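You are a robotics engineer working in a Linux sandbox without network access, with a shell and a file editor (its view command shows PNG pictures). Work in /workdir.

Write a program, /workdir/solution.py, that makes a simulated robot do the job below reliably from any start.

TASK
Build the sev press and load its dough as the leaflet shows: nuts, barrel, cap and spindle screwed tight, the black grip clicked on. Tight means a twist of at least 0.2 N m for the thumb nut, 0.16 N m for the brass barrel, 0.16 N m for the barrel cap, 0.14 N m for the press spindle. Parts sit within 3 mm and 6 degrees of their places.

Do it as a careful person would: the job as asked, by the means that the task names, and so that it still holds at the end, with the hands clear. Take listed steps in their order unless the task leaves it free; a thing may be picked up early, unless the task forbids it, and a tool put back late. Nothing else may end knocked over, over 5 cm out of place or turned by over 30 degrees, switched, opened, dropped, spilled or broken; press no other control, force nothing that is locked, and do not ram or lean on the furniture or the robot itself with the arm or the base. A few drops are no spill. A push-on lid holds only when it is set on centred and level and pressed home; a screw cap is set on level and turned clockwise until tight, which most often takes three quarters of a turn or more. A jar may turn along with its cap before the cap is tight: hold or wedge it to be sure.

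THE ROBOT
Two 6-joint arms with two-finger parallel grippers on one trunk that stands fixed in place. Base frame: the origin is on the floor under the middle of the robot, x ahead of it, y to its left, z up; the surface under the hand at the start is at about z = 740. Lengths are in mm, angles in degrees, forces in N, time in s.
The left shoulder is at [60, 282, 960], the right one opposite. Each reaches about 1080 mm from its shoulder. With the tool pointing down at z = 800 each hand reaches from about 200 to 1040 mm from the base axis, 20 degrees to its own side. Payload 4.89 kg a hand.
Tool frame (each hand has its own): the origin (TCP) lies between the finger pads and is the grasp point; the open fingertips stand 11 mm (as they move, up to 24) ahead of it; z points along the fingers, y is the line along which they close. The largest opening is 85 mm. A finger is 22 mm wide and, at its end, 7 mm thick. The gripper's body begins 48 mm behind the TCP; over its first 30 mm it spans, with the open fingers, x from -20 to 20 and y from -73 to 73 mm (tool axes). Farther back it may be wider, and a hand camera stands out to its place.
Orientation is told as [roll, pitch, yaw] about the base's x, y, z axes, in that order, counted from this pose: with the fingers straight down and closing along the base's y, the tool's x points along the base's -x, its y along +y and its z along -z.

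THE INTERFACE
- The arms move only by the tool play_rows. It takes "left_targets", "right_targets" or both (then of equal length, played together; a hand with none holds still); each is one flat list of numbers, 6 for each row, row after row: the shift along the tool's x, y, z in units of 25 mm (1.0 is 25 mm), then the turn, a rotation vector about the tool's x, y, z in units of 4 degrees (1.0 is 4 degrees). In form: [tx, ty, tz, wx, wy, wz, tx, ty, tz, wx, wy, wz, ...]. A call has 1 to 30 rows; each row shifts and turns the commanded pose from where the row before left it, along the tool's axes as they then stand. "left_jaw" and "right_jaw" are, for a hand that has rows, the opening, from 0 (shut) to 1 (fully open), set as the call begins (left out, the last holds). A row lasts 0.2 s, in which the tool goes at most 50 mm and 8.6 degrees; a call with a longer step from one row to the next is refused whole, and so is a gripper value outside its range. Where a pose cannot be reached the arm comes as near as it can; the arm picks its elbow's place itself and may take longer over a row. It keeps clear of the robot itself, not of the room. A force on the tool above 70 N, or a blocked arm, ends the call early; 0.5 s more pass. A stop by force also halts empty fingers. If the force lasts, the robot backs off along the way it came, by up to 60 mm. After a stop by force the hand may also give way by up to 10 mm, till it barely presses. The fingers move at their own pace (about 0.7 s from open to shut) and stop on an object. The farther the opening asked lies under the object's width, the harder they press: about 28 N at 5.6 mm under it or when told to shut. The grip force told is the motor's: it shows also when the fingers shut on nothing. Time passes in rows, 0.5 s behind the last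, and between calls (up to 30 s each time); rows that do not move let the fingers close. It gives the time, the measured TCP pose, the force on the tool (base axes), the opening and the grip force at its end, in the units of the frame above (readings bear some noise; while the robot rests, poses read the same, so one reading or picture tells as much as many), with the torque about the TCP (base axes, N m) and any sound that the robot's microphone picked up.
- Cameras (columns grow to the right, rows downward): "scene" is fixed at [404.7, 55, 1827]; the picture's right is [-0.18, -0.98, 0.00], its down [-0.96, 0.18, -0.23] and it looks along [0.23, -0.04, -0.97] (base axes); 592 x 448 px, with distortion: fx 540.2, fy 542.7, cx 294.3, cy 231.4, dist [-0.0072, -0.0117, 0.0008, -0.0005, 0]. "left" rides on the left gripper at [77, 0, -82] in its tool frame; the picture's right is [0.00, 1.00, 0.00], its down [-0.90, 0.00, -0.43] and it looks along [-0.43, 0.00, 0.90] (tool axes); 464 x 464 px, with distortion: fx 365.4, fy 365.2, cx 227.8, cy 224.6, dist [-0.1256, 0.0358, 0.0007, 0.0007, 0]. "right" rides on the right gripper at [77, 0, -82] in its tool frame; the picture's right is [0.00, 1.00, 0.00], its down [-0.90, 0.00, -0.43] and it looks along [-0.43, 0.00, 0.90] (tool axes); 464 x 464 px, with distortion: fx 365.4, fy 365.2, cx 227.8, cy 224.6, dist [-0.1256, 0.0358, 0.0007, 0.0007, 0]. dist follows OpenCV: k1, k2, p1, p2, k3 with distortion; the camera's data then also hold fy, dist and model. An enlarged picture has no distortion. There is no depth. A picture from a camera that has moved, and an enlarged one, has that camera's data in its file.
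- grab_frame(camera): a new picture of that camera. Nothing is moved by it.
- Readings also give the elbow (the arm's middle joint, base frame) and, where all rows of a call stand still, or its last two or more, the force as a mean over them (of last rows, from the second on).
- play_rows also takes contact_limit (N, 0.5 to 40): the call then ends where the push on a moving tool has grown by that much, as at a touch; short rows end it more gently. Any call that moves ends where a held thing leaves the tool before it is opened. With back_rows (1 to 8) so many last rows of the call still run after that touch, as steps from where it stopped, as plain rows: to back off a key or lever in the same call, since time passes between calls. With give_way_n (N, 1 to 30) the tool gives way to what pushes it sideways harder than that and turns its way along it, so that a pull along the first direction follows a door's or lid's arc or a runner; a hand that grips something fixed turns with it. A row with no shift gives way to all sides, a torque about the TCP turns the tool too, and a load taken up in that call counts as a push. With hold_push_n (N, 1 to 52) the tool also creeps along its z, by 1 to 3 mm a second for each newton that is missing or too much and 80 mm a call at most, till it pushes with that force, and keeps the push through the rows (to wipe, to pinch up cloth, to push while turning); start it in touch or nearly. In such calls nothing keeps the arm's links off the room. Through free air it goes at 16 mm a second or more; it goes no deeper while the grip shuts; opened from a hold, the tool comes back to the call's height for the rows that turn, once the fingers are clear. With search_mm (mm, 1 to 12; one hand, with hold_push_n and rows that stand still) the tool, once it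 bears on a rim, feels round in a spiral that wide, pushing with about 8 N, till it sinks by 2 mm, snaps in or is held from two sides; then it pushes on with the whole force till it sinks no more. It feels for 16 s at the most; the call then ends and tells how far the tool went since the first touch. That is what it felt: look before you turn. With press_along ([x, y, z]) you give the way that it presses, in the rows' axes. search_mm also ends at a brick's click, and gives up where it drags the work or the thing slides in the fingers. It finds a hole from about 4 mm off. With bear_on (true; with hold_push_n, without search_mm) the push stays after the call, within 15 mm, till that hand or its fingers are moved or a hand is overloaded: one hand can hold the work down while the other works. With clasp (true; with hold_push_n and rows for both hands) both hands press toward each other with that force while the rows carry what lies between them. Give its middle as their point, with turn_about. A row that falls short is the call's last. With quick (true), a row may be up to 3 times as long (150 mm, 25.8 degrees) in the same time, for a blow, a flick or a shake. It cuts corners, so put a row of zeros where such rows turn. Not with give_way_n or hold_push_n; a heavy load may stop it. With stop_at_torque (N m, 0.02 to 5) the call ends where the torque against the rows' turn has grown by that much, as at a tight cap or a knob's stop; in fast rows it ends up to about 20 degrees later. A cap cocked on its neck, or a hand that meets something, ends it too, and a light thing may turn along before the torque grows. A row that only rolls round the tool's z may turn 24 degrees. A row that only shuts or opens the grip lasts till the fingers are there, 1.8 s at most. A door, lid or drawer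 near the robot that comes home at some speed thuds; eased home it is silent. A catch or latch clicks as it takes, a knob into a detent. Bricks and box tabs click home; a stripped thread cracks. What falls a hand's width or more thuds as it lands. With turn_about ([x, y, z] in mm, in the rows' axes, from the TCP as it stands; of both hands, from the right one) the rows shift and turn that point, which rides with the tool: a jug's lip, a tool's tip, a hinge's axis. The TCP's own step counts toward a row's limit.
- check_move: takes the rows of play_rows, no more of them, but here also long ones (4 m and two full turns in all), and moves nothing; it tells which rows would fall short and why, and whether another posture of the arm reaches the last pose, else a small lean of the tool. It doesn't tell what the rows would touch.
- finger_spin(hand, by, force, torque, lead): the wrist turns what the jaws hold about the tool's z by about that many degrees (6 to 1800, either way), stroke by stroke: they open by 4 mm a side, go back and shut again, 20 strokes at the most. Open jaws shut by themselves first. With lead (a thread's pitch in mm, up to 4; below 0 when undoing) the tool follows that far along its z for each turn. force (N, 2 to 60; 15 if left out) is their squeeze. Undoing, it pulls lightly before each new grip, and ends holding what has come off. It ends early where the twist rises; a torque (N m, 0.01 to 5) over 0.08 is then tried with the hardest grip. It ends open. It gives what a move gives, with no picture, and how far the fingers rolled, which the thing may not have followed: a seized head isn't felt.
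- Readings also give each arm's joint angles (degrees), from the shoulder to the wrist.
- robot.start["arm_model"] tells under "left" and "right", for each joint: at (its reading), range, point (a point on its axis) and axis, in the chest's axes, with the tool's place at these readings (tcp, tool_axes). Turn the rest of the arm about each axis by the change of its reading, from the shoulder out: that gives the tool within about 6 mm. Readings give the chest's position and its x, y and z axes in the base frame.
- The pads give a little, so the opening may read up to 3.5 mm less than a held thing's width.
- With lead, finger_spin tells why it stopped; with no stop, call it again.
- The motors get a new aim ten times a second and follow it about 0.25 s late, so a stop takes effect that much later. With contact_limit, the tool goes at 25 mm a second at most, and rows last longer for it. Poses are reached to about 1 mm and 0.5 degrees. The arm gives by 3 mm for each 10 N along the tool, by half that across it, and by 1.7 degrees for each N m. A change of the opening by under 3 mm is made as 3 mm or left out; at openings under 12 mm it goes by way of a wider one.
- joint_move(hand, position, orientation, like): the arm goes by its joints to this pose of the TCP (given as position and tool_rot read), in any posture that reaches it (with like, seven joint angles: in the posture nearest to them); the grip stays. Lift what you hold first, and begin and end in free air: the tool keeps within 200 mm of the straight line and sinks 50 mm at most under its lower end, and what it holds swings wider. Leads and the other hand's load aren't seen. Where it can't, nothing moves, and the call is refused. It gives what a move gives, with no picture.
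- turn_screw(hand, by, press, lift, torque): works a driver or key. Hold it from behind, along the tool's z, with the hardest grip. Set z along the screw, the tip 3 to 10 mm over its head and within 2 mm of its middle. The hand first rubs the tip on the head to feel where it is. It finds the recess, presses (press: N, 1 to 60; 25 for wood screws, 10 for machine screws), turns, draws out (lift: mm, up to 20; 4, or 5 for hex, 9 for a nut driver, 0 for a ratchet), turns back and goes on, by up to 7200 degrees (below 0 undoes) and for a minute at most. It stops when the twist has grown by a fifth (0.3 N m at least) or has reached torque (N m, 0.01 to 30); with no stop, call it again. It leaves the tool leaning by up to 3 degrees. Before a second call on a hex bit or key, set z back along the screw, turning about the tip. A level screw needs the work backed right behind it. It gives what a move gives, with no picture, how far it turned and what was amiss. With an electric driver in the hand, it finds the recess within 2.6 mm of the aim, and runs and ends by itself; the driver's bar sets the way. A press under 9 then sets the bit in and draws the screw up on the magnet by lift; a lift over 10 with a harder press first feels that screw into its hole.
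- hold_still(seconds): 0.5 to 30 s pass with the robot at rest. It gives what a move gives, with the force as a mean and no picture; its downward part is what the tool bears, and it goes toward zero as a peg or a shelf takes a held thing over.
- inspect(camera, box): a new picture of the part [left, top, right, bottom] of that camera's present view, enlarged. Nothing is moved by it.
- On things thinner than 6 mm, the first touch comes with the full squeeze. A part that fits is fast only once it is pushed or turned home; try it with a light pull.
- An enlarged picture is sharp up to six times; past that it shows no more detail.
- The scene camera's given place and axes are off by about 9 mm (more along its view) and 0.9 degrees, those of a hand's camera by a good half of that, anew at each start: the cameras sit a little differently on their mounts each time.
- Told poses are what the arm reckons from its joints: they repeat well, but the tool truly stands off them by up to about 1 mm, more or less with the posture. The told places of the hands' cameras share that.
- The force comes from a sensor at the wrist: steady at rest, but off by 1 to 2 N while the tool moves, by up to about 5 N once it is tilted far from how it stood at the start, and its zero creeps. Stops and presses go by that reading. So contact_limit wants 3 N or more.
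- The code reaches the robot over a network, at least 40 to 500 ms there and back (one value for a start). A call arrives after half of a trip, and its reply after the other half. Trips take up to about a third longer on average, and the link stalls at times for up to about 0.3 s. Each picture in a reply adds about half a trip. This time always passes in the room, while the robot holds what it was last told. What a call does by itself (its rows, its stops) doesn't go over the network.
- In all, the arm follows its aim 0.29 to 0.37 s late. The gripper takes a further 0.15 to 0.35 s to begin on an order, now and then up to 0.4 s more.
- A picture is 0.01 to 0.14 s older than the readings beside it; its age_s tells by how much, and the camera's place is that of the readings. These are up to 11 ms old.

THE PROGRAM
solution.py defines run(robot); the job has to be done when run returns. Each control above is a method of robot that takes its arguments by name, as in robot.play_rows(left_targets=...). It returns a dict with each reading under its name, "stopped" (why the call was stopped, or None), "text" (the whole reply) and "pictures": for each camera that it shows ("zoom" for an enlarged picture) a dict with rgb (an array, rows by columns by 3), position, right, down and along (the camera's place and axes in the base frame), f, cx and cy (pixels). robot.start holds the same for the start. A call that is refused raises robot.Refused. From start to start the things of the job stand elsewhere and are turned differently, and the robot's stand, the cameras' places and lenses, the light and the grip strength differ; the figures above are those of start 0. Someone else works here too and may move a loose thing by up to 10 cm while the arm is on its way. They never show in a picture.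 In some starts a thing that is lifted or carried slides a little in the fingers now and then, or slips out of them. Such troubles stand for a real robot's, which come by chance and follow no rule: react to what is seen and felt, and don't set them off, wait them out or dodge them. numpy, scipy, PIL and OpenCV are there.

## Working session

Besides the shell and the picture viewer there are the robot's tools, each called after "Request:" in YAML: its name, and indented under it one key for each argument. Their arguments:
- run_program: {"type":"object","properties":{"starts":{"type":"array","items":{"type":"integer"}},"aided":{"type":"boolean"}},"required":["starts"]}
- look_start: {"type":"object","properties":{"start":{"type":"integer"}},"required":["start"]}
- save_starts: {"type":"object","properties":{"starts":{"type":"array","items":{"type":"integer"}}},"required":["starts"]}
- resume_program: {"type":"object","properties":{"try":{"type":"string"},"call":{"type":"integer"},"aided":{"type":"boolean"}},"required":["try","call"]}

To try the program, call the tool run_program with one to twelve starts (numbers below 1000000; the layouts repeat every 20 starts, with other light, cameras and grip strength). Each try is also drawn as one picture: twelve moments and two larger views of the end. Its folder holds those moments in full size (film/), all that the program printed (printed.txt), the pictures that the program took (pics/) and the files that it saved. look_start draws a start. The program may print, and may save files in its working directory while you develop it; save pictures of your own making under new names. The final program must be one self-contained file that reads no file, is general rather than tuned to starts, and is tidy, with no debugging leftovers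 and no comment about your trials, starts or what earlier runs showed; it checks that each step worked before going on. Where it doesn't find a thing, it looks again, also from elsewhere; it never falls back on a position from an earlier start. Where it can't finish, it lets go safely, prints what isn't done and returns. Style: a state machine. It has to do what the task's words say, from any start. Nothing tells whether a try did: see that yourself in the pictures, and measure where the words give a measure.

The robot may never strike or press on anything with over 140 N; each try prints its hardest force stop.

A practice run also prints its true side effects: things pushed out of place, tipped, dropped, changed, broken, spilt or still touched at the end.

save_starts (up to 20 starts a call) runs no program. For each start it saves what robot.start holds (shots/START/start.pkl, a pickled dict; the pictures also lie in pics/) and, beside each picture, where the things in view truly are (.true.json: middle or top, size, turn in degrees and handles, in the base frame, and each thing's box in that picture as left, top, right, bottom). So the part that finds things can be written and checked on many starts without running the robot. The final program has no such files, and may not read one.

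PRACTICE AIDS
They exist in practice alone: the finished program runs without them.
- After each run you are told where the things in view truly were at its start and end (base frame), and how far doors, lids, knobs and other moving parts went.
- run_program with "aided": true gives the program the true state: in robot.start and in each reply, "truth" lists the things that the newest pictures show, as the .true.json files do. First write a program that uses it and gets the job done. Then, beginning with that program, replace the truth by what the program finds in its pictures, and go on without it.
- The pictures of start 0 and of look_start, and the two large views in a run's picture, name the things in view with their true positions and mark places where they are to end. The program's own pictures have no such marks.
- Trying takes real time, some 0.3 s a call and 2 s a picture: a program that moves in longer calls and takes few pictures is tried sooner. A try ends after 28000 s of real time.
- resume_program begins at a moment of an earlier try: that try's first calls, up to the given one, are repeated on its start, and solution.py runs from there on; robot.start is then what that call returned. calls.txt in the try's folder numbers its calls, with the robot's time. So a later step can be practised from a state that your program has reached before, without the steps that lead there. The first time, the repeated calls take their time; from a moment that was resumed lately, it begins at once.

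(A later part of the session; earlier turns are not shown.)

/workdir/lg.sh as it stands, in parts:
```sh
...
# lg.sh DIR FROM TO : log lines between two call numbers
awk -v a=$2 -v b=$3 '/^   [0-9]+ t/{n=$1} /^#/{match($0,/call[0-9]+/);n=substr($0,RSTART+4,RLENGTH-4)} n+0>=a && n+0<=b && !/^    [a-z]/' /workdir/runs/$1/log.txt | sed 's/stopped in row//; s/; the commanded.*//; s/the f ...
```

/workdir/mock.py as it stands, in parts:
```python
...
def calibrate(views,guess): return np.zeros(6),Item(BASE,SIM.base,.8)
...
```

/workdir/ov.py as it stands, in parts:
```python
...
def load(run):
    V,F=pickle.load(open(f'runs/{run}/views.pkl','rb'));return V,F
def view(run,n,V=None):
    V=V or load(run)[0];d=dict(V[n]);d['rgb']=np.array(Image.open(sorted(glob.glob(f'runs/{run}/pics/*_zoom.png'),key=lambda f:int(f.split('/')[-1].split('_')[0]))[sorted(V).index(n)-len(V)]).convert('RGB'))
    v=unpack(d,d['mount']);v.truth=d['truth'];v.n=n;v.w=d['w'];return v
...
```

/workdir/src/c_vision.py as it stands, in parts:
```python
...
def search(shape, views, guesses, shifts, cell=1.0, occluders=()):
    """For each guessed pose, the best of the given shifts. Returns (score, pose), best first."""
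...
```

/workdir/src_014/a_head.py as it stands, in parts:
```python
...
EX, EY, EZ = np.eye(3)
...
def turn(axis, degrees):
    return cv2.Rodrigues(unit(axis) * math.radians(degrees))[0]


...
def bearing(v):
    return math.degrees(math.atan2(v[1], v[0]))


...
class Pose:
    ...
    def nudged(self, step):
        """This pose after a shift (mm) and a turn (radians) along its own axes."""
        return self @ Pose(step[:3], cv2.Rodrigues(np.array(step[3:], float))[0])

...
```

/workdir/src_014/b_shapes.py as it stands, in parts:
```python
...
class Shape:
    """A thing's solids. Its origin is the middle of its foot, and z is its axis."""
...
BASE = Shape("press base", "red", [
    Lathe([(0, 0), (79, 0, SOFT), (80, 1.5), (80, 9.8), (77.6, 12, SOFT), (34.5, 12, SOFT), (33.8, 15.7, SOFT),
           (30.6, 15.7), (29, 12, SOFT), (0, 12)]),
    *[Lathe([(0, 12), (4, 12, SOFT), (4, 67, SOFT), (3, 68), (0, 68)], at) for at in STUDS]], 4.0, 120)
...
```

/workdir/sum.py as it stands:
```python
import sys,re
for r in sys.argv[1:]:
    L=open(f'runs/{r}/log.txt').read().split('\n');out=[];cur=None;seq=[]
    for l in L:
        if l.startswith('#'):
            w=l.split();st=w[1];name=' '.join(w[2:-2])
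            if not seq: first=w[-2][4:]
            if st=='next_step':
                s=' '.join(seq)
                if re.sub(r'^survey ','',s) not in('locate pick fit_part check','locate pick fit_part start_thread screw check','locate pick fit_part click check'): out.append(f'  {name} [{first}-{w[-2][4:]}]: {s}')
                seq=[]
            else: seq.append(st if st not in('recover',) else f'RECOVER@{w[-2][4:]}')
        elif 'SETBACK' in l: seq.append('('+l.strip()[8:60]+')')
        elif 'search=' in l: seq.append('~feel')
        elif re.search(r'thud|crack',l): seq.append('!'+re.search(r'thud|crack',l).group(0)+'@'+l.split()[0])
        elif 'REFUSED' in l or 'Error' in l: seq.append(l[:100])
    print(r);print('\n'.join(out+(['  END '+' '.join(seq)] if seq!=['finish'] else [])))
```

```bash
cd /workdir && cat src/e_survey.py; cat dev.py | head -80
```

```text
# ---------------------------------------------------------------- finding things

TABLE_HEIGHT = 740.0


def in_the_way(items, point):
    """Those of the items that may hide a part at that point from a camera."""
    return [item for item in items if item.gap(point) < 70 and item.shape not in (BOARD, RAILS, LEAFLET, WALL)]


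def attitudes(shape):
    """The ways a loose thing may rest, in groups from the likeliest to the rarest."""
    if shape.period:
        step = 6 if shape.reach > 50 else 10
        return [[turn(EZ, yaw) for yaw in range(0, shape.period, step)]]

    def leaning(tilts, step):
        return [turn(EZ, yaw) @ turn(EY, tilt) for tilt in tilts for yaw in range(0, 360, step)]

    if shape is SPINDLE:
        return [[np.eye(3)] + leaning((76, 90), 10)]
    on_side = leaning((90,), 15) if shape.can_lie else []
    return [[np.eye(3), turn(EY, 180)], leaning((20,), 45) + on_side, leaning((45, 160), 30)]


def wobbles(pose, shape, tilt, first=0):
    """The pose leaning by that much to each side about the thing's middle."""
    middle = pose.apply(shape.middle)
    turns = [turn(heading(first + side), tilt) for side in range(0, 360, 60)]
    return [Pose(middle - R @ pose.R @ shape.middle, R @ pose.R) for R in turns]


def polish(item, views, convincing, occluders=(), cell=1.0):
    """Fits again from poses round the item's, for as long as that gives a better fit."""
    shape, tilts = item.shape, [4, 9, 16]
    for attempt in range(7):
        if item.score > convincing or not tilts:
            break
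        tilt = tilts.pop(0)
        guesses = wobbles(item.pose, shape, tilt, 23 * attempt)
        guesses += [item.pose @ Pose(R=turn(EZ, yaw)) for yaw in range(4, shape.period, 4)]
        starts = search(shape, views, guesses, shift_grid(5, 6, cell), cell, occluders)[:4]
        rivals = [fit(shape, views, pose, occluders=occluders) for _, pose in starts]
        rivals.append(fit(shape, views, item.pose, (tilt / 4, tilt / 5, 1, 0.7, 0.5, 0.3, 0.3), occluders=occluders))
        rival = max(rivals, key=lambda rival: rival.support)
        if rival.support > item.support + 3 and rival.lowest > TABLE_HEIGHT - 6:
            item, tilts = rival, [4, 9, 16]
    return item


def identify(shape, views, spot, radius, floor, convincing, occluders=(), starts=3, cell=1.3):
    """The pose of a thing that rests near the spot, its lowest point near the floor's height."""
    best = Item(shape, Pose(spot), 0.0, -np.inf)
    for group in attitudes(shape):
        guesses = []
        for R in group:
            middle = R @ shape.middle
            guesses.append(Pose([spot[0] - middle[0], spot[1] - middle[1], floor - (shape.cloud @ R[2]).min()], R))
        found = search(shape, views, guesses, shift_grid(radius, 9, cell), cell, occluders)[:starts]
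        guesses = [guess for _, pose in found[:3] for guess in wobbles(pose, shape, 9)]
        for _, start in found + search(shape, views, guesses, shift_grid(6, 6, cell), cell, occluders)[:starts]:
            item = fit(shape, views, start, (2, 1.5, 1, 0.7, 0.5, 0.3), occluders=occluders)
            if item.support > best.support and item.lowest > TABLE_HEIGHT - 6:
                best = item
        if best.score > convincing:
            break
    return best


def recognise(item, views, occluders):
    """The exact pose, from close views, of a part that is known roughly."""
    floor = TABLE_HEIGHT + 7 if item.lowest < TABLE_HEIGHT + 22 else item.lowest
    convincing = 0.62 if item.shape in (CRADLE, SPINDLE) else 0.7
    rivals = [best_fit(item.shape, views, [item.pose], shift_grid(6, 6, 1.0), occluders=occluders),
              identify(item.shape, views, item.middle, 14, floor, convincing, occluders, 8)]
    return polish(max(rivals, key=lambda rival: rival.support), views, convincing, occluders)


class TopView:
    """The table seen from straight above, put together from several views. Bare table has colour 1."""
    CELL = 2.0

    def __init__(self, views):
        self.views, self.known = views, []
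        xs, ys = np.arange(290, 1010, self.CELL), np.arange(-600, 720, self.CELL)
        self.points = np.stack(np.broadcast_arrays(xs[:, None], ys, TABLE_HEIGHT + 12), -1)
        self.shown = np.zeros((len(views), *self.points.shape[:2]), bool)
        self.edges = np.zeros((len(views), 3, *self.points.shape[:2]), np.float16)
        layers = np.full((len(views), *self.points.shape), np.inf, np.float32)
        for view, layer, shown, edges in zip(views, layers, self.shown, self.edges):
            pixels = view.project(self.points).astype(np.float32)
            shown |= ((pixels > 0) & (pixels < view.size)).all(-1)
            shown[shown] = view.shows(self.points[shown])
            shown &= cv2.erode(shown.astype(np.uint8), np.ones((11, 11))) > 0
            image = cv2.remap(view.image, pixels, None, cv2.INTER_LINEAR)
            edges[:], colours = edge_tensor(image, shown), image[shown]
            low, high = np.percentile(colours.sum(1), (55, 90))
            layer[shown] = colours / np.median(colours[(colours.sum(1) >= low) & (colours.sum(1) <= high)], axis=0)
        self.unexplained = self.shown.copy()
        self.free = self.shown.any(0)
        layers.sort(0)
        count = self.shown.sum(0)[None, ..., None]
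        median = sum(np.take_along_axis(layers, (count - k) // 2, 0)[0] for k in (0, 1)) / 2
        red, green, blue = np.moveaxis(np.where(self.free[..., None], median, 1), -1, 0)
        self.light = (red + green + blue) / 3
        self.maps = {"gold": np.clip((green - blue - 0.07) / 0.12, 0, 1),
                     "red": np.clip((red - green - 0.17) / 0.1, 0, 1) * (green - blue < 0.1),
                     "blue": np.clip((blue - red - 0.15) / 0.1, 0, 1)}
        self.plain = 1 - np.max(list(self.maps.values()), axis=0)
        self.maps["wood"] = np.clip((0.88 - self.light) / 0.1, 0, 1) * (red > blue) * self.plain
        self.on_board = np.zeros_like(self.free)

    def views_of(self, point, count=4):
        """The nearest views that show that point."""
        shown = [view for view in self.views if view.shows(np.array([point]), 20)[0]]
        return sorted(shown, key=lambda view: np.linalg.norm(view.camera.p - point))[:count]

    def hull(self, points, margin):
        """The cells within the margin of the points' hull."""
        cells = np.clip((points[:, :2] - self.points[0, 0, :2]) / self.CELL, -2000, 2000)
        corners = cv2.convexHull(np.round(cells[:, ::-1]).astype(np.int32))
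        mask = cv2.fillConvexPoly(np.zeros(self.free.shape, np.uint8), corners, 1)
        cv2.polylines(mask, [corners], True, 1, round(2 * margin / self.CELL))
        return mask > 0

    def explain(self, item):
        """Takes a known thing out of each view. A board stays, as things lie on it."""
        self.known.append(item)
        if item.shape is BOARD:
            self.on_board |= self.hull(item.cloud, 1)
            return
        for view, unexplained in zip(self.views, self.unexplained):
            eye = view.camera.p
            for cloud in item.shape.clouds:
                rays = item.pose.apply(cloud) - eye
                reach = (eye[2] - self.points[0, 0, 2]) / np.maximum(-rays[:, 2:], 10)
                unexplained &= ~self.hull(eye + reach * rays, 4)

    def colour_map(self, colour, radius=20.0):
        """How much each cell looks like a thing of that colour that is not known yet."""
        votes = self.unexplained.sum(0)
        if colour == "pale":  # pale things show only by edges that face all ways
            edges = sum(edges * np.float32(edges[0] * shown) for edges, shown in zip(self.edges, self.unexplained))
            edges = edges / np.maximum(votes, 2)
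            strength, cosine, sine = (cv2.GaussianBlur(m * self.plain, (0, 0), radius / 5) for m in edges)
            looks = 3 * np.maximum(strength - 1.15 * np.hypot(cosine, sine), 0)
        elif colour == "black":
            wood = np.median(self.light[self.on_board & self.free]) if (self.on_board & self.free).any() else 1.0
            level = np.where(self.on_board, wood, 1.0)
            ground = level * cv2.medianBlur(np.clip(self.light / level * 128, 0, 255).astype(np.uint8), 51) / 128
            looks = np.clip((0.85 - self.light / ground) / 0.15, 0, 1) * self.plain
        else:
            looks = self.maps[colour]
        return (looks * self.free * (2 * votes > self.shown.sum(0))).astype(np.float32)

    def peaks(self, colour, radius, count, corners=False):
        """The middles of the patches that most look like a disc, or a square, of that colour."""
        reach = int((radius + 14) * (1.3 if corners else 1) / self.CELL)
        x, y = np.mgrid[-reach:reach + 1, -reach:reach + 1] * self.CELL
        sizes = [np.hypot(x, y)]
        if corners:
            sizes = [np.maximum(abs(x * c + y * s), abs(y * c - x * s)) for c, s, _ in map(heading, range(-20, 21, 5))]
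        looks, response = self.colour_map(colour, radius), 0
        for size in sizes:
            patch, ring = size < radius, (size > radius + 6) & (size < radius + 14)
            kernel = (patch / patch.sum() - 0.8 * ring / ring.sum()).astype(np.float32)
            response = np.maximum(response, cv2.filter2D(looks, -1, kernel, borderType=cv2.BORDER_CONSTANT))
        for _ in range(count):
            best = np.unravel_index(response.argmax(), response.shape)
            if response[best] < 0.02:
                return
            if self.views_of(self.points[best]):
                yield self.points[best]
            apart = 2 * radius if corners else radius + 12
            response[np.linalg.norm(self.points - self.points[best], axis=-1) < apart] = 0

    def find_press(self, shape, last=None):
        """The press as far as it is built: where it was last seen, or else wherever its base shows."""
        level = (20, 20, 8, 1, 1, 30)
        if last and self.views_of(last.p):
            press = best_fit(shape, self.views_of(last.p), [last], shift_grid(8, 0, 1.0), 1.5, leeway=level)
            if press.score > 0.4:
                return press
        for spot in self.peaks("red", 78, 1):
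            guesses = [Pose([*spot[:2], TABLE_HEIGHT + up], R) for R in attitudes(shape)[0] for up in (-8, 0, 8)]
            press = best_fit(shape, self.views_of(spot, 1), guesses, shift_grid(20, 0, 1.0), 1.5, leeway=level)
            if press.score > 0.35:
                return press
        raise Setback("the press base is not in sight")

    def find_furniture(self):
        """The boards with what is fixed on them, and the leaflet behind them."""
        boards, fittings = [], []
        for spot in self.peaks("wood", 133, 2, corners=True):
            views = self.views_of(spot)
            guesses = [Pose([*spot[:2], TABLE_HEIGHT], turn(EZ, yaw)) for yaw in range(-20, 21, 2)]
            board = best_fit(BOARD, views, guesses, shift_grid(20, 0, 2), 2.5, 2, spreads=(4, 3, 2, 1, 1),
                             leeway=(20, 20, 0.1, 0.05, 0.05, 30))
            if board.score > 0.25:
                boards.append(board)
                options = [(*search(shape, views, [board.pose], shift_grid(3, 0, 1))[0], shape)
                           for shape in (HOLDER, RAILS)]
                _, pose, shape = max(options, key=lambda option: option[0])
                fittings.append(Item(shape, pose))
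        if not boards:
            return []
        foot = np.mean([board.pose.p for board in boards], axis=0) + 158 * EX
        guesses = [Pose(foot, turn(EZ, yaw) @ turn(EY, 30)) for yaw in range(-8, 9, 2)]
        views = self.views_of(foot + 150 * EY, 2) + self.views_of(foot - 150 * EY, 2)
        leaflet = search(LEAFLET, views, guesses, shift_grid(24, 0, 2), 2.0, boards)[0][1]
        return boards + fittings + [Item(LEAFLET, leaflet), Item(WALL, Pose(foot + 185 * EX))]

    def find_cloths(self):
        coloured = (np.maximum(self.colour_map("gold"), self.colour_map("blue")) > 0.5).astype(np.uint8)
        _, labels, sizes, _ = cv2.connectedComponentsWithStats(cv2.morphologyEx(coloured, cv2.MORPH_OPEN,
                                                                                np.ones((3, 3))))
        border = cv2.erode(self.free.astype(np.uint8), np.ones((5, 5)), borderValue=0) == 0
        least = np.where(np.isin(labels, labels[border]), 1500, 8000)
        cloths = (labels > 0) & (sizes[labels, cv2.CC_STAT_AREA] * self.CELL ** 2 > least) & ~self.on_board
        heaps = Heaps(self, cloths)
        self.free &= heaps.field > 14
        return heaps

    def find_part(self, shape, unlike):
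        """The likeliest loose part of that shape, away from the spots that it is known not to be at."""
        best, merit = None, 0.3
        radius = {"pale": shape.reach, "red": 34}.get(shape.colour, shape.solids[0].radius)
        spots = list(self.peaks(shape.colour, min(radius, 38), 6))
        if shape is SPINDLE:
            spots = [item.pose.apply(HOLDER.core) for item in self.known if item.shape is HOLDER] + spots
        for rank, spot in enumerate(spots):
            views = self.views_of(spot)
            if len(views) < 2:
                continue
            near = in_the_way(self.known, spot)
            item = identify(shape, views, spot, 8 + 0.5 * shape.reach, TABLE_HEIGHT + 7, 0.62, near)
            ruled_out = any(np.linalg.norm(item.middle - point) < 12 for point in unlike) or any(
                item.overlaps(other) for other in near if other.shape is not HOLDER)
            if not ruled_out and item.score - 0.025 * rank > merit:
                best, merit = item, item.score - 0.025 * rank
                if best.score > 0.5:
                    break
        if best:
            self.explain(best)
        return best

    def find_parts(self, shapes, unlike):
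        """Finds the listed loose parts, the most telling ones first. unlike lists finds that proved wrong."""
        order = sorted(shapes, key=lambda shape: (shape.colour == "pale", -shape.solids[0].radius))
        found = [self.find_part(shape, [item.middle for item in unlike if item.shape is shape]) for shape in order]
        return [item for item in found if item]


class Heaps:
    """Soft things that lie about on the table, as an obstacle."""
    HEIGHT = 40.0
    shape = None

    def __init__(self, top_view, mask):
        self.corner, self.cell = top_view.points[0, 0, :2], top_view.CELL
        self.field = np.minimum(cv2.distanceTransform((~mask).astype(np.uint8), cv2.DIST_L2, 3), 1e3) * self.cell

    def distance(self, points):
        cells = np.clip(((points[..., :2] - self.corner) / self.cell).astype(int), 0, np.array(self.field.shape) - 1)
        return np.maximum(self.field[cells[..., 0], cells[..., 1]], points[..., 2] - TABLE_HEIGHT - self.HEIGHT)
import os,pickle,glob,json,time
for f in sorted(glob.glob('/workdir/src/[a-i]_*.py')): exec(compile(open(f).read(),f,'exec'))
from PIL import Image
class FakeArm:
    def __init__(s,d,mount=None,opening=85): s.name=d['h'];s.pose=Pose(d['p'],d['R']);s.opening=opening;s.mount=np.zeros(6) if mount is None else mount
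def overlay(v,items,z=1,occ=()):
    im=cv2.resize((np.sqrt(v.rgb/255.)*255).astype(np.uint8),None,fx=z,fy=z,interpolation=cv2.INTER_CUBIC)
    for it in items:
        P,uv,n=v.outline(it.shape,it.pose,occ)
        if not len(P): continue
        off,st=v.nearest_edges(uv,n,1.5)
        for u,o,s in zip(uv,off,st):
            cv2.circle(im,tuple(np.round(((u+.5)*z-.5)*16).astype(int)),14,(0,255,0) if abs(o)<1.3 and s>.4 else (255,0,255),-1,cv2.LINE_AA,4)
    return im
def grid(ims,cols,out,scale=1):
    ims=list(ims);H=max(i.shape[0] for i in ims);W=max(i.shape[1] for i in ims)
    ims=[np.pad(i,((0,H-i.shape[0]),(0,W-i.shape[1]),(0,0))) for i in ims]
    while len(ims)%cols: ims.append(ims[0]*0)
    im=np.vstack([np.hstack(ims[i:i+cols]) for i in range(0,len(ims),cols)])
    if scale!=1: im=cv2.resize(im,None,fx=scale,fy=scale,interpolation=cv2.INTER_AREA)
    Image.fromarray(im).save(out)
NAMES={'press base':BASE,'catch dish':DISH,'leg sleeve':SLEEVE,'three-armed cradle':CRADLE,'steel die':DIE,'dough roll':DOUGH,'white piston':PISTON,'thumb nut':NUT,'brass barrel':BARREL,'barrel cap':CAP,'press spindle':SPINDLE,'black hand grip':GRIP}
def truth(s):
    T={}
    for c in ['scene','left','right']:
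        for t in json.load(open(f'/workdir/shots/{s%20}/pics/000_{c}.true.json'))['things']: T[(t['name'],tuple(t['centre']))]=t
    return list(T.values())
class FakeRobot:
    def __init__(s,n=0): s.start=pickle.load(open(f'/workdir/shots/{n}/start.pkl','rb'))
```

```bash
cd /workdir && python ov.py 3 018_start25:26,37,41,57,79,78 && echo ok
```

```text
ok
```

View /workdir/v/a.png

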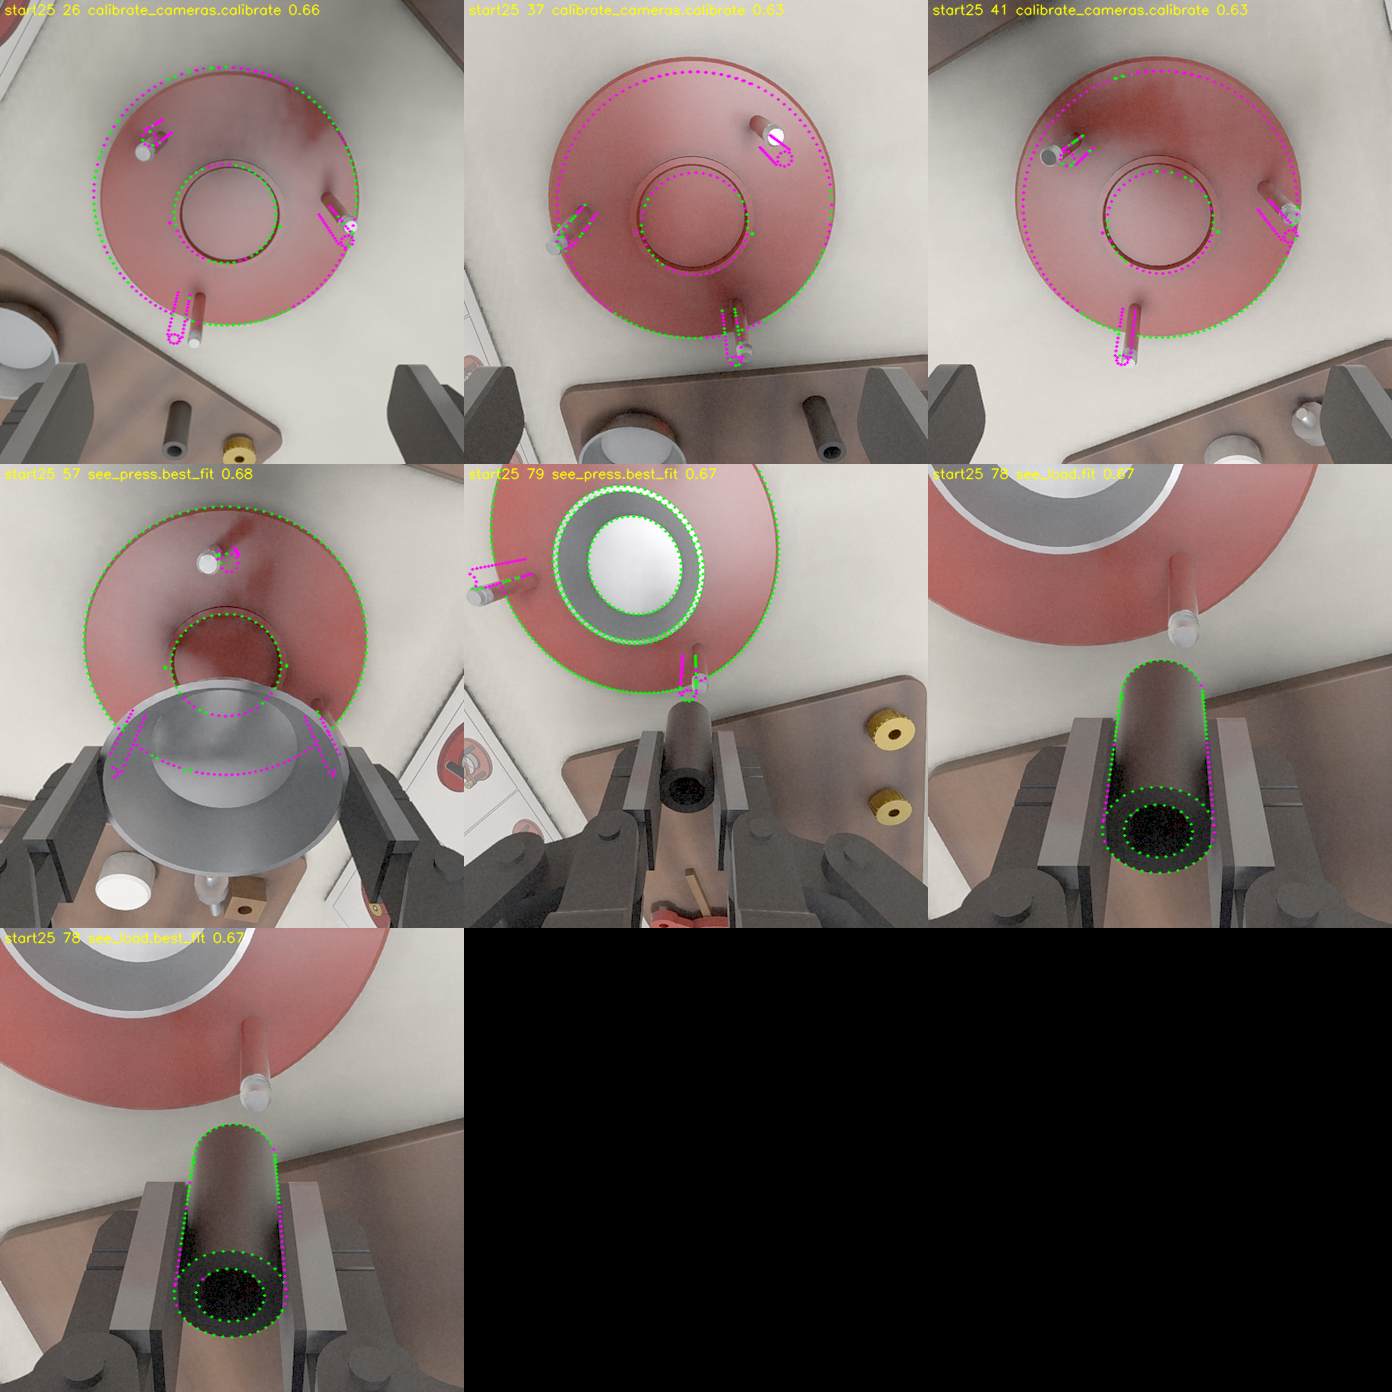

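```bash
cd /workdir && cat data.py; cat both.sh; cat > t25.py <<'EOF'
exec(open('ov.py').read().split("if __name__")[0])
import sys
STUDSHAPE=Shape("studs","pale",BASE.solids[1:],2.0,120)
for run in sys.argv[1:]:
    V,F=load(run)
    late=[f for f in F if f[0]=='see_press' and len(f[7])>=5]
    true=np.median([bearing(f[5][:,0]) for f in late[:4]]) if late else np.nan
    for k,f in enumerate([f for f in F if f[1]=='calibrate']):
        vs=[view(run,n,V) for n in f[2]]
        h=vs[0].hand
        m=[V[n]['mount'] for n in sorted(V) if V[n]['h']==h][-1]
        if not m.any():
            m,_=calibrate(vs,Pose(f[4],f[5]))
        for v in vs: v.camera=v.told.nudged(m)
        y0=bearing(f[5][:,0]);t=time.time()
        yaws=np.arange(-60,60,1.0)
        sc=np.array([search(STUDSHAPE,vs,[Pose(f[4],turn(EZ,y0+y))],np.zeros((1,3)),0.7)[0][0] for y in yaws])
        pk=[i for i in np.argsort(-sc) if sc[i]>=sc[i-1] and sc[i]>=sc[(i+1)%120]][:3]
        print(run,h,f'y0 {y0:.1f} true {true:.1f}',[(int(yaws[i]),round(float(sc[i]),2)) for i in pk],round(time.time()-t,1))
EOF
python t25.py 018_start25 018_start21 018_start23 018_start24 018_start27 018_start28 018_start29 018_start30 018_start33 018_start34 017_start32 017_start36 017_start38 014_start0 014_start2 014_start6 014_start15
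```

```text
exec(open('dev.py').read())
def unpack(d,mount=None):
    a=FakeArm(dict(h=d['h'],p=d['tp'],R=d['tR']),mount,d['w'])
    return View(dict(rgb=d['rgb'],position=d['p'],right=d['R'][:,0],down=d['R'][:,1],along=d['R'][:,2],f=d['f'],cx=d['c'][0],cy=d['c'][1]),a)
def data(s):
    return pickle.load(open(sorted(glob.glob(f'runs/*_start{s}/data.pkl'))[-1],'rb'))
def true_base(s):
    b=[t for t in truth(s) if t['name']=='press base'][0]
    return Pose([*b['centre'][:2],740],turn(EZ,b['yaw']))
LAYOUTS=[0,1,2,3,6,10,12,13,14,15,16,18]
LOOSE=[DISH,SLEEVE,SLEEVE,SLEEVE,CRADLE,NUT,NUT,NUT,DIE,BARREL,DOUGH,PISTON,CAP,SPINDLE,GRIP]
def mounts(s):
    f=f'v/mount{s}.pkl'
    if not os.path.exists(f):
        D=data(s);pickle.dump({h:calibrate([unpack(d) for d in D['cal',h]],true_base(s))[0] for h in('left','right')},open(f,'wb'))
    return pickle.load(open(f,'rb'))
def survey(s):
    M=mounts(s);return [unpack(d,M[d['h']]) for d in data(s)['survey']]
def true_middle(t):
    c=np.array(t['centre'])
    return c-turn(EZ,t['yaw'])@[0,15,0] if 'cradle' in t['name'] else c
def report(s,parts):
    out=[]
    for t in truth(s):
        sh=NAMES.get(t['name'])
        if sh in(None,BASE): continue
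        c=[p for p in parts if p.shape is sh]
        if not c: out.append(f'{sh.name} MISSING');continue
        p=min(c,key=lambda p:np.linalg.norm(p.middle-true_middle(t)));e=np.linalg.norm(p.middle-true_middle(t))
        dt=min(abs(p.pose.tilt-t['tilt']),abs(180-p.pose.tilt-t['tilt']) if sh in(SLEEVE,DOUGH,PISTON) else 999)
        out.append(f"{sh.name.split()[-1]} {p.score*100:.0f}"+(f"[e{e:.0f} t{p.pose.tilt:.0f}/{t['tilt']}]" if e>5 or dt>8 else ''))
    print('   ',' '.join(out))
SHAPES={s.name:s for s in list(NAMES.values())+[BOARD,HOLDER,RAILS,LEAFLET]}
def found(s): return [Item(SHAPES[n],Pose(p,R),sc) for n,p,R,sc in pickle.load(open(f'v/found{s}.pkl','rb'))]
#!/bin/bash
export OMP_NUM_THREADS=1 OPENBLAS_NUM_THREADS=1; (python $1 0 1 2 3 6 10 > v/o1.txt 2>&1 & python $1 12 13 14 15 16 18 > v/o2.txt 2>&1; wait); cat v/o1.txt v/o2.txt
018_start25 right y0 12.0 true nan [(8, 0.58), (16, 0.17), (1, 0.13)] 1.4
018_start25 left y0 14.7 true nan [(6, 0.55), (-2, 0.1), (13, 0.1)] 1.3
018_start21 right y0 31.8 true 31.6 [(0, 0.59), (-7, 0.16), (-5, 0.14)] 1.1
018_start21 left y0 31.7 true 31.6 [(0, 0.57), (-7, 0.12), (8, 0.09)] 1.3
018_start23 right y0 116.1 true 116.1 [(0, 0.55), (-8, 0.13), (8, 0.09)] 1.3
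018_start23 left y0 116.2 true 116.1 [(0, 0.6), (-8, 0.12), (8, 0.11)] 1.3
018_start24 right y0 16.4 true 16.3 [(0, 0.59), (8, 0.16), (-8, 0.1)] 1.3
018_start24 left y0 16.2 true 16.3 [(0, 0.61), (7, 0.13), (-6, 0.13)] 1.3
018_start27 right y0 22.2 true 22.6 [(0, 0.59), (8, 0.17), (-8, 0.14)] 1.3
018_start27 left y0 22.3 true 22.6 [(0, 0.56), (-7, 0.11), (7, 0.11)] 1.3
018_start28 right y0 18.5 true 18.6 [(0, 0.58), (-8, 0.13), (8, 0.12)] 1.1
018_start28 left y0 18.5 true 18.6 [(0, 0.59), (-8, 0.13), (7, 0.12)] 1.3
018_start29 right y0 27.2 true 27.0 [(0, 0.59), (8, 0.16), (-7, 0.14)] 1.6
018_start29 left y0 27.1 true 27.0 [(0, 0.57), (-8, 0.12), (8, 0.11)] 1.5
018_start30 right y0 33.3 true 33.7 [(0, 0.53), (-7, 0.12), (8, 0.11)] 1.5
018_start30 left y0 33.5 true 33.7 [(0, 0.59), (-7, 0.13), (8, 0.1)] 1.5
018_start33 right y0 26.1 true 26.2 [(0, 0.51), (-7, 0.14), (7, 0.13)] 1.2
018_start33 left y0 26.3 true 26.2 [(0, 0.55), (-7, 0.09), (8, 0.08)] 1.2
018_start34 right y0 25.8 true 25.6 [(0, 0.6), (8, 0.17), (-8, 0.14)] 1.2
018_start34 left y0 25.9 true 25.6 [(0, 0.61), (8, 0.12), (-6, 0.11)] 1.2
017_start32 right y0 24.0 true 24.2 [(0, 0.61), (8, 0.14), (-8, 0.12)] 1.2
017_start32 left y0 24.0 true 24.2 [(0, 0.62), (-7, 0.11), (8, 0.1)] 1.2
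017_start36 right y0 89.8 true 89.6 [(0, 0.55), (8, 0.12), (-7, 0.1)] 1.2
017_start36 left y0 90.1 true 89.6 [(0, 0.58), (8, 0.14), (-8, 0.11)] 1.2
017_start38 right y0 38.0 true 38.2 [(0, 0.63), (8, 0.16), (-8, 0.12)] 1.3
017_start38 left y0 38.1 true 38.2 [(0, 0.63), (-7, 0.12), (8, 0.1)] 1.2
014_start0 right y0 8.2 true 8.2 [(0, 0.54), (8, 0.15), (-8, 0.09)] 1.3
014_start0 left y0 8.3 true 8.2 [(0, 0.55), (7, 0.11), (-8, 0.11)] 1.2
014_start2 right y0 33.1 true 33.3 [(0, 0.56), (-7, 0.13), (7, 0.11)] 1.2
014_start2 left y0 33.1 true 33.3 [(0, 0.59), (-7, 0.12), (8, 0.11)] 1.2
014_start6 right y0 102.3 true 102.5 [(0, 0.56), (8, 0.13), (-7, 0.13)] 1.2
014_start6 left y0 102.4 true 102.5 [(0, 0.49), (-8, 0.12), (8, 0.11)] 1.5
014_start15 right y0 29.4 true 29.4 [(0, 0.55), (8, 0.13), (-8, 0.11)] 1.4
014_start15 left y0 29.4 true 29.4 [(0, 0.59), (-7, 0.12), (8, 0.09)] 1.5
```

```bash
cd /workdir && cat runs/018_start30/printed.txt | tail -12; grep -n '^#.*grip' runs/018_start30/log.txt | cut -c1-80; 
```

```text
black hand grip: it is not where it was seen
black hand grip: a move was stopped (stopped in row 9 (right hand): the held thing left the tool; the commanded pose is now the measured one)
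black hand grip: a move was stopped (stopped in row 11 (right hand): the held thing left the tool; the commanded pose is now the measured one)
black hand grip: the fingertips did not reach its top
black hand grip: it is not in sight
black hand grip: it is not in sight
black hand grip: it is not in sight
Not done: black hand grip
time 1232.3 calls 747
615:# locate black hand grip call488 t887.4
619:# pick black hand grip call492 t893.8
624:# locate black hand grip call494 t896.5
629:# recover black hand grip call498 t900.7
632:# survey black hand grip call500 t906.3
658:# locate black hand grip call525 t927.6
663:# pick black hand grip call530 t941.5
672:# fit_part black hand grip call536 t953.6
678:# recover black hand grip call540 t960.1
684:# survey black hand grip call545 t967.5
710:# locate black hand grip call570 t991.8
715:# pick black hand grip call575 t1004.4
723:# fit_part black hand grip call580 t1015.5
729:# recover black hand grip call584 t1021.6
735:# survey black hand grip call589 t1029.2
761:# locate black hand grip call614 t1050.2
766:# pick black hand grip call619 t1063.5
774:# fit_part black hand grip call624 t1074.1
786:# click black hand grip call633 t1089.2
792:# recover black hand grip call637 t1094.7
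795:# survey black hand grip call639 t1099.2
820:# locate black hand grip call664 t1123.5
822:# recover black hand grip call664 t1123.5
824:# survey black hand grip call665 t1131.6
850:# locate black hand grip call691 t1156.3
852:# recover black hand grip call691 t1156.3
854:# survey black hand grip call692 t1165.3
880:# locate black hand grip call718 t1188.1
882:# recover black hand grip call718 t1188.1
884:# survey black hand grip call719 t1196.2
910:# give_up black hand grip call745 t1219.8
```

```bash
cd /workdir && sed -n '615,632p;658,684p;710,735p;761,795p' runs/018_start30/log.txt | sed 's/stopped in row//; s/; the commanded.*//; s/the force on the tool changed by as much.*/touch/; s/, /,/g' | cut -c1-200; grep -n '^    black' runs/018_start30/log.txt
```

```text
# locate black hand grip call488 t887.4
   489 t891.4 r n8 jaw=85 p[559.2,-223.6,857.2] r[0.4,0.4,-53.1] F[0.2,0.4,0.2] T[-0.05,0.06,-0.03] w85.3 g0.0   
   491 t893.8 r n6 jaw=85 p[561.0,-223.9,858.6] r[-0.1,0.4,66.9] F[0.0,0.4,-0.6] T[-0.07,0.02,-0.04] w85.3 g0.1   
  > locate.recognise v[490,492] black hand grip sc0.72 su160 p[560.4,-222.7,739.7] tilt0.5 yaw-2.4 TRUE [561.0,-223.0,753.0] tilt0 z[740.0,766.0]
# pick black hand grip call492 t893.8
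  > grasp tool0 lean0 Band(width=55,height=19,depth=8) pad[ 0.   0.  11.8] open69
   493 t896.5 r n2 jaw=69 p[559.7,-222.9,806.0] r[-0.2,0.1,72.3] F[0.0,-0.2,0.1] T[0.02,0.02,-0.02] w69.1 g0.0   
  > pick.fit v[490,492,494] black hand grip sc0.53 su116 p[560.4,-222.7,739.8] tilt0.5 yaw-2.5
  > pick.fit v[494] black hand grip sc0.11 su-41 p[560.4,-222.7,739.7] tilt0.4 yaw-2.9
# locate black hand grip call494 t896.5
   495 t898.3 r n3 jaw=85 p[560.6,-222.3,857.3] r[-0.5,0.3,37.2] F[-0.1,-0.1,0.0] T[0.0,0.01,-0.03] w85.3 g0.1   
   497 t900.7 r n6 jaw=85 p[560.8,-222.4,857.9] r[-0.2,-0.2,157.2] F[0.4,0.2,-0.2] T[-0.03,0.06,-0.01] w85.3 g0.1   
  > locate.recognise v[496,498] black hand grip sc0.14 su-67 p[548.1,-229.4,763.1] tilt17.3 yaw-0.5
  SETBACK it is not where it was seen
# recover black hand grip call498 t900.7
   499 t903.3 r n1 jaw=85 p[560.7,-222.4,857.8] r[-0.2,-0.2,157.1] F[0.0,0.0,-0.7] T[-0.02,0.01,-0.02] w85.3 g0.1   
   500 t906.3 r n11 contact=10 p[560.1,-222.3,892.6] r[-0.2,-0.2,157.1] F[0.5,0.1,-0.2] T[-0.02,0.08,-0.04] w85.3 g0.0   
# survey black hand grip call500 t906.3
# locate black hand grip call525 t927.6
   526 t936.8 l n2 jaw=85 p[450.0,479.8,1070.6] r[-0.1,0.3,0.1] F[0.5,0.2,0.8] T[-0.01,0.05,0.0] w85.0 g0.1   
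   527 t939.2 r n7 jaw=85 p[496.8,-257.4,857.6] r[0.1,0.0,-26.3] F[0.5,-0.3,-0.1] T[0.01,0.09,-0.03] w85.3 g0.0   
   529 t941.5 r n6 jaw=85 p[497.9,-257.2,857.4] r[-0.1,-0.1,-146.5] F[0.2,0.6,0.0] T[-0.09,0.05,-0.04] w85.3 g0.0   
  > locate.recognise v[528,530] black hand grip sc0.78 su183 p[497.4,-256.6,739.9] tilt0.2 yaw-1.4 TRUE [498.0,-257.0,753.0] tilt0 z[740.0,766.0]
# pick black hand grip call530 t941.5
  > grasp tool0 lean0 Band(width=55,height=19,depth=8) pad[ 0.   0.  11.8] open69
   531 t944.5 r n2 jaw=69 p[497.6,-256.1,805.4] r[0.6,0.1,-136.2] F[0.2,0.2,-0.1] T[-0.03,0.05,-0.03] w69.1 g0.1   
  > pick.fit v[528,530,532] black hand grip sc0.79 su270 p[497.6,-256.6,739.9] tilt0.2 yaw-1.4 TRUE [498.0,-257.0,753.0] tilt0 z[740.0,766.0]
  > pick.fit v[532] black hand grip sc0.71 su88 p[497.9,-256.5,739.9] tilt0.2 yaw-1.4 TRUE [498.0,-257.0,753.0] tilt0 z[740.0,766.0]
   533 t948.7 r n11 contact=4 p[496.8,-256.9,770.7] r[0.1,-0.3,-136.2] F[0.6,-0.1,0.1] T[0.02,0.11,-0.06] w69.1 g0.0   
   534 t949.7 r n1  p[497.5,-256.1,770.8] r[0.1,0.2,-136.7] F[0.5,0.2,-0.3] T[-0.03,0.1,-0.02] w69.1 g0.0   
   535 t952.0 r n1 jaw=0 p[497.5,-256.1,771.0] r[0.2,0.2,-136.7] F[0.5,0.2,0.0] T[-0.04,0.08,-0.02] w56.2 g39.1   
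   536 t953.6 r n4  p[497.5,-256.3,799.1] r[0.2,0.2,-136.7] F[-0.1,0.2,-1.3] T[-0.03,-0.02,-0.04] w56.2 g39.0   
# fit_part black hand grip call536 t953.6
   537 t956.4 r n18  p[585.3,-132.2,919.9] r[0.2,0.0,-129.5] F[0.0,0.1,-0.9] T[-0.03,0.0,-0.04] w14.8 g1.2 STOP  9 (right hand): the held thing left the tool
   538 t958.1 r n1  p[585.0,-132.3,920.0] r[0.2,0.0,-129.5] F[-0.1,-0.3,-1.1] T[0.01,-0.01,-0.04] w0.0 g27.7   
   539 t959.1 r n1  p[585.0,-132.3,920.0] r[0.2,0.0,-129.5] F[-0.1,0.0,-1.0] T[-0.02,-0.01,-0.04] w0.0 g28.6   
   540 t960.1 r n1  p[585.0,-132.3,920.0] r[0.2,0.0,-129.5] F[-0.1,-0.1,-0.7] T[-0.01,-0.01,-0.04] w0.0 g28.5   
  SETBACK a move was stopped ( 9 (right hand): the held thing left the tool
# recover black hand grip call540 t960.1
   541 t961.2 r n1  p[585.0,-132.3,920.0] r[0.2,0.0,-129.5] F[0.0,-0.1,-0.6] T[-0.01,0.0,-0.04] w0.0 g28.5   
   542 t962.2 r n1  p[585.0,-132.3,920.0] r[0.2,0.0,-129.5] F[0.0,0.0,-1.1] T[-0.03,0.0,-0.02] w0.0 g28.3   
   543 t963.2 r n1  p[585.0,-132.3,920.0] r[0.2,0.0,-129.5] F[-0.1,-0.1,-0.9] T[-0.01,-0.02,-0.04] w0.0 g28.4   
   544 t964.5 r n1 jaw=12 p[585.0,-132.3,920.0] r[0.2,0.0,-129.5] F[0.0,0.1,-0.8] T[-0.03,0.01,-0.04] w11.9 g0.1   
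   545 t967.5 r n11 contact=10 p[585.1,-132.3,954.7] r[0.2,0.0,-129.5] F[-0.3,-0.4,-0.1] T[0.04,-0.02,-0.04] w11.9 g0.0   
# survey black hand grip call545 t967.5
# locate black hand grip call570 t991.8
   571 t999.8 l n3 jaw=85 p[450.5,480.1,1070.0] r[-0.2,0.1,0.1] F[0.7,-0.6,0.9] T[0.09,0.1,-0.01] w85.0 g0.0   
   572 t1002.1 r n7 jaw=85 p[435.1,-212.1,856.1] r[-0.1,-0.1,-49.0] F[0.0,0.2,0.4] T[-0.04,0.01,-0.03] w85.3 g0.0   
   574 t1004.4 r n6 jaw=85 p[435.1,-212.0,856.1] r[0.1,0.1,71.0] F[0.0,0.4,-0.8] T[-0.06,0.03,-0.02] w85.3 g0.1   
  > locate.recognise v[573,575] black hand grip sc0.46 su56 p[434.6,-208.5,737.7] tilt0.5 yaw-4.4 TRUE [435.0,-209.0,753.0] tilt180 z[740.0,766.0]
# pick black hand grip call575 t1004.4
  > grasp tool1 lean0 Band(width=55,height=19,depth=8) pad[ 0.   0.  11.8] open69
   576 t1008.2 r n2 jaw=69 p[434.5,-209.0,803.0] r[0.2,-0.6,70.8] F[0.6,-0.4,0.3] T[0.07,0.09,-0.02] w69.1 g0.1   
  > pick.fit v[573,575,577] black hand grip sc0.45 su72 p[434.6,-208.4,738.3] tilt0.9 yaw-4.6 TRUE [435.0,-209.0,753.0] tilt180 z[740.0,766.0]
  > pick.fit v[577] black hand grip sc0.35 su14 p[434.7,-208.1,738.6] tilt1.9 yaw-4.6 TRUE [435.0,-209.0,753.0] tilt180 z[740.0,766.0]
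   578 t1011.6 r n11 contact=4 p[434.7,-209.6,769.3] r[-0.1,-1.0,70.2] F[0.4,0.7,0.0] T[-0.11,0.08,-0.01] w69.1 g0.0   
   579 t1013.9 r n1 jaw=0 p[434.6,-209.6,769.4] r[-0.1,-1.0,70.2] F[0.5,0.4,-0.1] T[-0.07,0.09,-0.01] w55.4 g39.0   
   580 t1015.5 r n4  p[434.5,-209.5,797.0] r[-0.1,-1.0,70.2] F[0.7,0.2,-1.0] T[-0.04,0.1,-0.04] w55.4 g38.5   
# fit_part black hand grip call580 t1015.5
   581 t1018.5 r n18  p[585.7,-62.9,936.2] r[0.1,-0.3,74.2] F[0.3,0.4,0.0] T[-0.06,0.04,-0.04] w13.0 g1.4 STOP  11 (right hand): the held thing left the tool
   582 t1019.6 r n1  p[585.9,-62.8,935.8] r[0.1,-0.4,74.1] F[0.2,0.3,0.3] T[-0.06,0.04,-0.04] w0.0 g29.9   
   583 t1020.6 r n1  p[585.9,-62.9,935.8] r[0.0,-0.4,74.1] F[0.4,0.3,0.5] T[-0.07,0.08,-0.04] w0.0 g30.2   
   584 t1021.6 r n1  p[585.9,-62.9,935.8] r[0.0,-0.4,74.1] F[0.5,0.2,0.6] T[-0.05,0.09,-0.03] w0.0 g29.9   
  SETBACK a move was stopped ( 11 (right hand): the held thing left the tool
# recover black hand grip call584 t1021.6
   585 t1022.6 r n1  p[585.9,-62.8,935.8] r[0.0,-0.4,74.1] F[0.3,0.2,0.5] T[-0.04,0.06,-0.04] w0.0 g30.1   
   586 t1023.7 r n1  p[585.9,-62.8,935.8] r[0.0,-0.4,74.1] F[0.1,0.3,0.5] T[-0.05,0.02,-0.03] w0.0 g30.5   
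   587 t1024.7 r n1  p[585.9,-62.9,935.8] r[0.0,-0.4,74.1] F[0.1,0.3,0.2] T[-0.06,0.03,-0.04] w0.0 g29.9   
   588 t1026.1 r n1 jaw=12 p[585.9,-62.8,935.8] r[0.0,-0.4,74.1] F[0.1,0.1,0.4] T[-0.03,0.04,-0.03] w11.9 g0.0   
   589 t1029.2 r n11 contact=10 p[585.6,-62.7,970.9] r[0.1,-0.4,74.1] F[-0.1,0.5,-0.5] T[-0.07,0.02,-0.02] w11.9 g0.0   
# survey black hand grip call589 t1029.2
# locate black hand grip call614 t1050.2
   615 t1059.0 r n10 jaw=85 p[449.7,-480.0,1070.6] r[0.2,0.2,-0.2] F[0.7,0.7,-0.2] T[-0.11,0.11,-0.02] w85.3 g0.1   
   616 t1061.2 l n7 jaw=85 p[469.2,170.5,855.6] r[0.2,0.4,14.6] F[0.5,0.2,0.5] T[-0.03,0.08,0.02] w85.0 g0.0   
   618 t1063.5 l n6 jaw=85 p[472.4,171.8,853.8] r[-0.1,0.3,135.4] F[0.0,-0.5,0.5] T[0.08,0.01,0.01] w85.0 g0.1   
  > locate.recognise v[617,619] black hand grip sc0.76 su177 p[471.9,171.6,728.7] tilt0.5 yaw1.3 TRUE [472.0,172.0,753.0] tilt180 z[740.0,766.0]
# pick black hand grip call619 t1063.5
  > grasp tool0 lean0 Band(width=55,height=19,depth=8) pad[ 0.   0.  13.8] open69
   620 t1067.0 l n3 jaw=69 p[471.1,172.2,796.7] r[0.1,0.7,121.0] F[0.5,-0.7,0.9] T[0.11,0.06,0.0] w68.8 g0.1   
  > pick.fit v[617,619,621] black hand grip sc0.78 su261 p[472.0,171.6,728.7] tilt0.5 yaw1.3 TRUE [472.0,172.0,753.0] tilt180 z[740.0,766.0]
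  > pick.fit v[621] black hand grip sc0.70 su84 p[472.1,171.6,728.7] tilt0.6 yaw1.2 TRUE [472.0,172.0,753.0] tilt180 z[740.0,766.0]
   622 t1070.3 l n11 contact=4 p[471.8,171.3,761.3] r[0.1,0.3,121.3] F[0.3,-0.1,0.3] T[0.03,0.04,0.01] w68.8 g0.0   
   623 t1072.4 l n1 jaw=0 p[471.7,171.3,761.4] r[0.1,0.3,121.3] F[0.7,0.2,0.3] T[-0.02,0.08,0.01] w55.1 g38.6   
   624 t1074.1 l n4  p[472.2,171.6,789.5] r[0.1,0.4,121.3] F[0.7,-0.5,-0.4] T[0.1,0.09,-0.01] w55.1 g38.4   
# fit_part black hand grip call624 t1074.1
   625 t1077.8 l n14  p[749.0,96.7,1008.2] r[0.1,0.1,123.5] F[0.0,-0.2,-0.1] T[0.03,-0.01,0.01] w55.1 g38.3   
  > see_load.fit v[626] black hand grip sc0.62 su66 p[748.7,96.8,975.2] tilt0.2 yaw3.0 TRUE [749.0,97.0,1000.0] tilt180 z[987.0,1013.0]
  > see_load.best_fit v[626] black hand grip sc0.63 su69 p[748.5,96.7,975.0] tilt0.5 yaw3.1 TRUE [749.0,97.0,1000.0] tilt180 z[987.0,1013.0]
  > see_press.best_fit v[627,626] press sc0.74 su519 p[749.4,96.5,739.0] tilt0.0 yaw33.8
  > see_seat.fit v[626] press spindle sc0.55 su46 p[749.5,96.9,865.0] tilt0.0 yaw33.8 TRUE [750.0,97.0,900.0] tilt0 z[866.0,934.0]
   628 t1082.2 l n3  p[750.3,96.5,971.6] r[0.1,-0.3,123.5] F[0.2,-0.3,-0.5] T[0.06,0.03,0.01] w55.1 g38.2   
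   629 t1083.2 l n1  p[750.2,96.6,971.6] r[0.1,0.1,123.5] F[-0.3,-0.2,-0.1] T[0.03,-0.06,0.0] w55.1 g38.0   
   630 t1084.3 l n1  p[749.7,97.6,972.5] r[0.1,-0.4,123.5] F[0.2,-0.2,-0.4] T[0.03,0.02,0.01] w55.1 g37.9   
   631 t1086.5 l n7 contact=4 p[750.8,96.4,955.1] r[0.5,0.1,123.5] F[0.1,0.6,2.6] T[0.08,0.06,0.01] w55.1 g37.6   
   632 t1087.7 l n1 jaw=64.1 p[750.9,96.1,954.2] r[0.5,0.1,123.5] F[0.3,0.0,0.5] T[0.01,0.03,0.01] w64.1 g0.0   
   633 t1089.2 l n3  p[750.6,96.3,989.1] r[0.5,0.1,123.5] F[0.4,-0.3,-0.3] T[0.06,0.05,-0.01] w64.1 g0.1   
# click black hand grip call633 t1089.2
   634 t1090.2 l n1  p[749.7,97.3,988.9] r[0.0,0.1,123.5] F[0.7,-0.4,-0.2] T[0.07,0.1,-0.02] w64.1 g0.0   
   635 t1092.0 l n1 jaw=0 p[749.7,97.3,989.0] r[0.0,0.1,123.5] F[1.0,-0.5,-0.1] T[0.09,0.14,-0.02] w0.0 g31.3   
   636 t1093.4 l n7 contact=4 p[749.7,97.1,983.5] r[0.0,0.1,123.5] F[0.7,0.0,1.9] T[0.08,0.08,0.0] w0.0 g31.3 STOP  4 (left hand): touch
   637 t1094.7 l n6 contact=4 p[749.4,96.6,983.6] r[-0.1,-0.2,123.6] F[0.7,-0.2,1.2] T[0.07,0.05,0.0] w0.0 g31.0 STOP  3 (left hand): touch
  SETBACK the fingertips did not reach its top
# recover black hand grip call637 t1094.7
   638 t1096.1 l n1 jaw=12 p[749.3,96.4,984.0] r[-0.1,-0.2,123.5] F[0.3,-0.5,1.6] T[0.02,0.07,-0.01] w11.9 g0.3   
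   639 t1099.2 l n11 contact=10 p[749.3,96.4,1018.9] r[-0.1,-0.2,123.5] F[0.4,-0.8,-0.7] T[0.11,0.05,-0.01] w11.9 g0.1   
# survey black hand grip call639 t1099.2
35:    black hand grip sc0.75 su337 p[560.2, -227.5, 741.1] tilt14.6 yaw-2.1 
651:    black hand grip sc0.75 su338 p[497.7, -256.5, 739.2] tilt2.4 yaw-1.2 
703:    black hand grip sc0.33 su5 p[434.9, -212.9, 737.7] tilt2.6 yaw8.5 
754:    black hand grip sc0.58 su206 p[471.5, 171.4, 735.9] tilt1.1 yaw1.0 
```

```bash
cd /workdir && python sum.py $(ls runs | grep -E '^(01[3478])_') 2>&1 | cut -c1-260; grep -l "left the tool" runs/*/log.txt
```

```text
Traceback (most recent call last):
  File "/workdir/sum.py", line 3, in <module>
    L=open(f'runs/{r}/log.txt').read().split('\n');out=[];cur=None;seq=[]
      ~~~~^^^^^^^^^^^^^^^^^^^^^
FileNotFoundError: [Errno 2] No such file or directory: 'runs/013_start12/log.txt'
runs/014_start0/log.txt
runs/014_start15/log.txt
runs/014_start6/log.txt
runs/017_start38/log.txt
runs/018_start23/log.txt
runs/018_start28/log.txt
runs/018_start29/log.txt
runs/018_start30/log.txt
```

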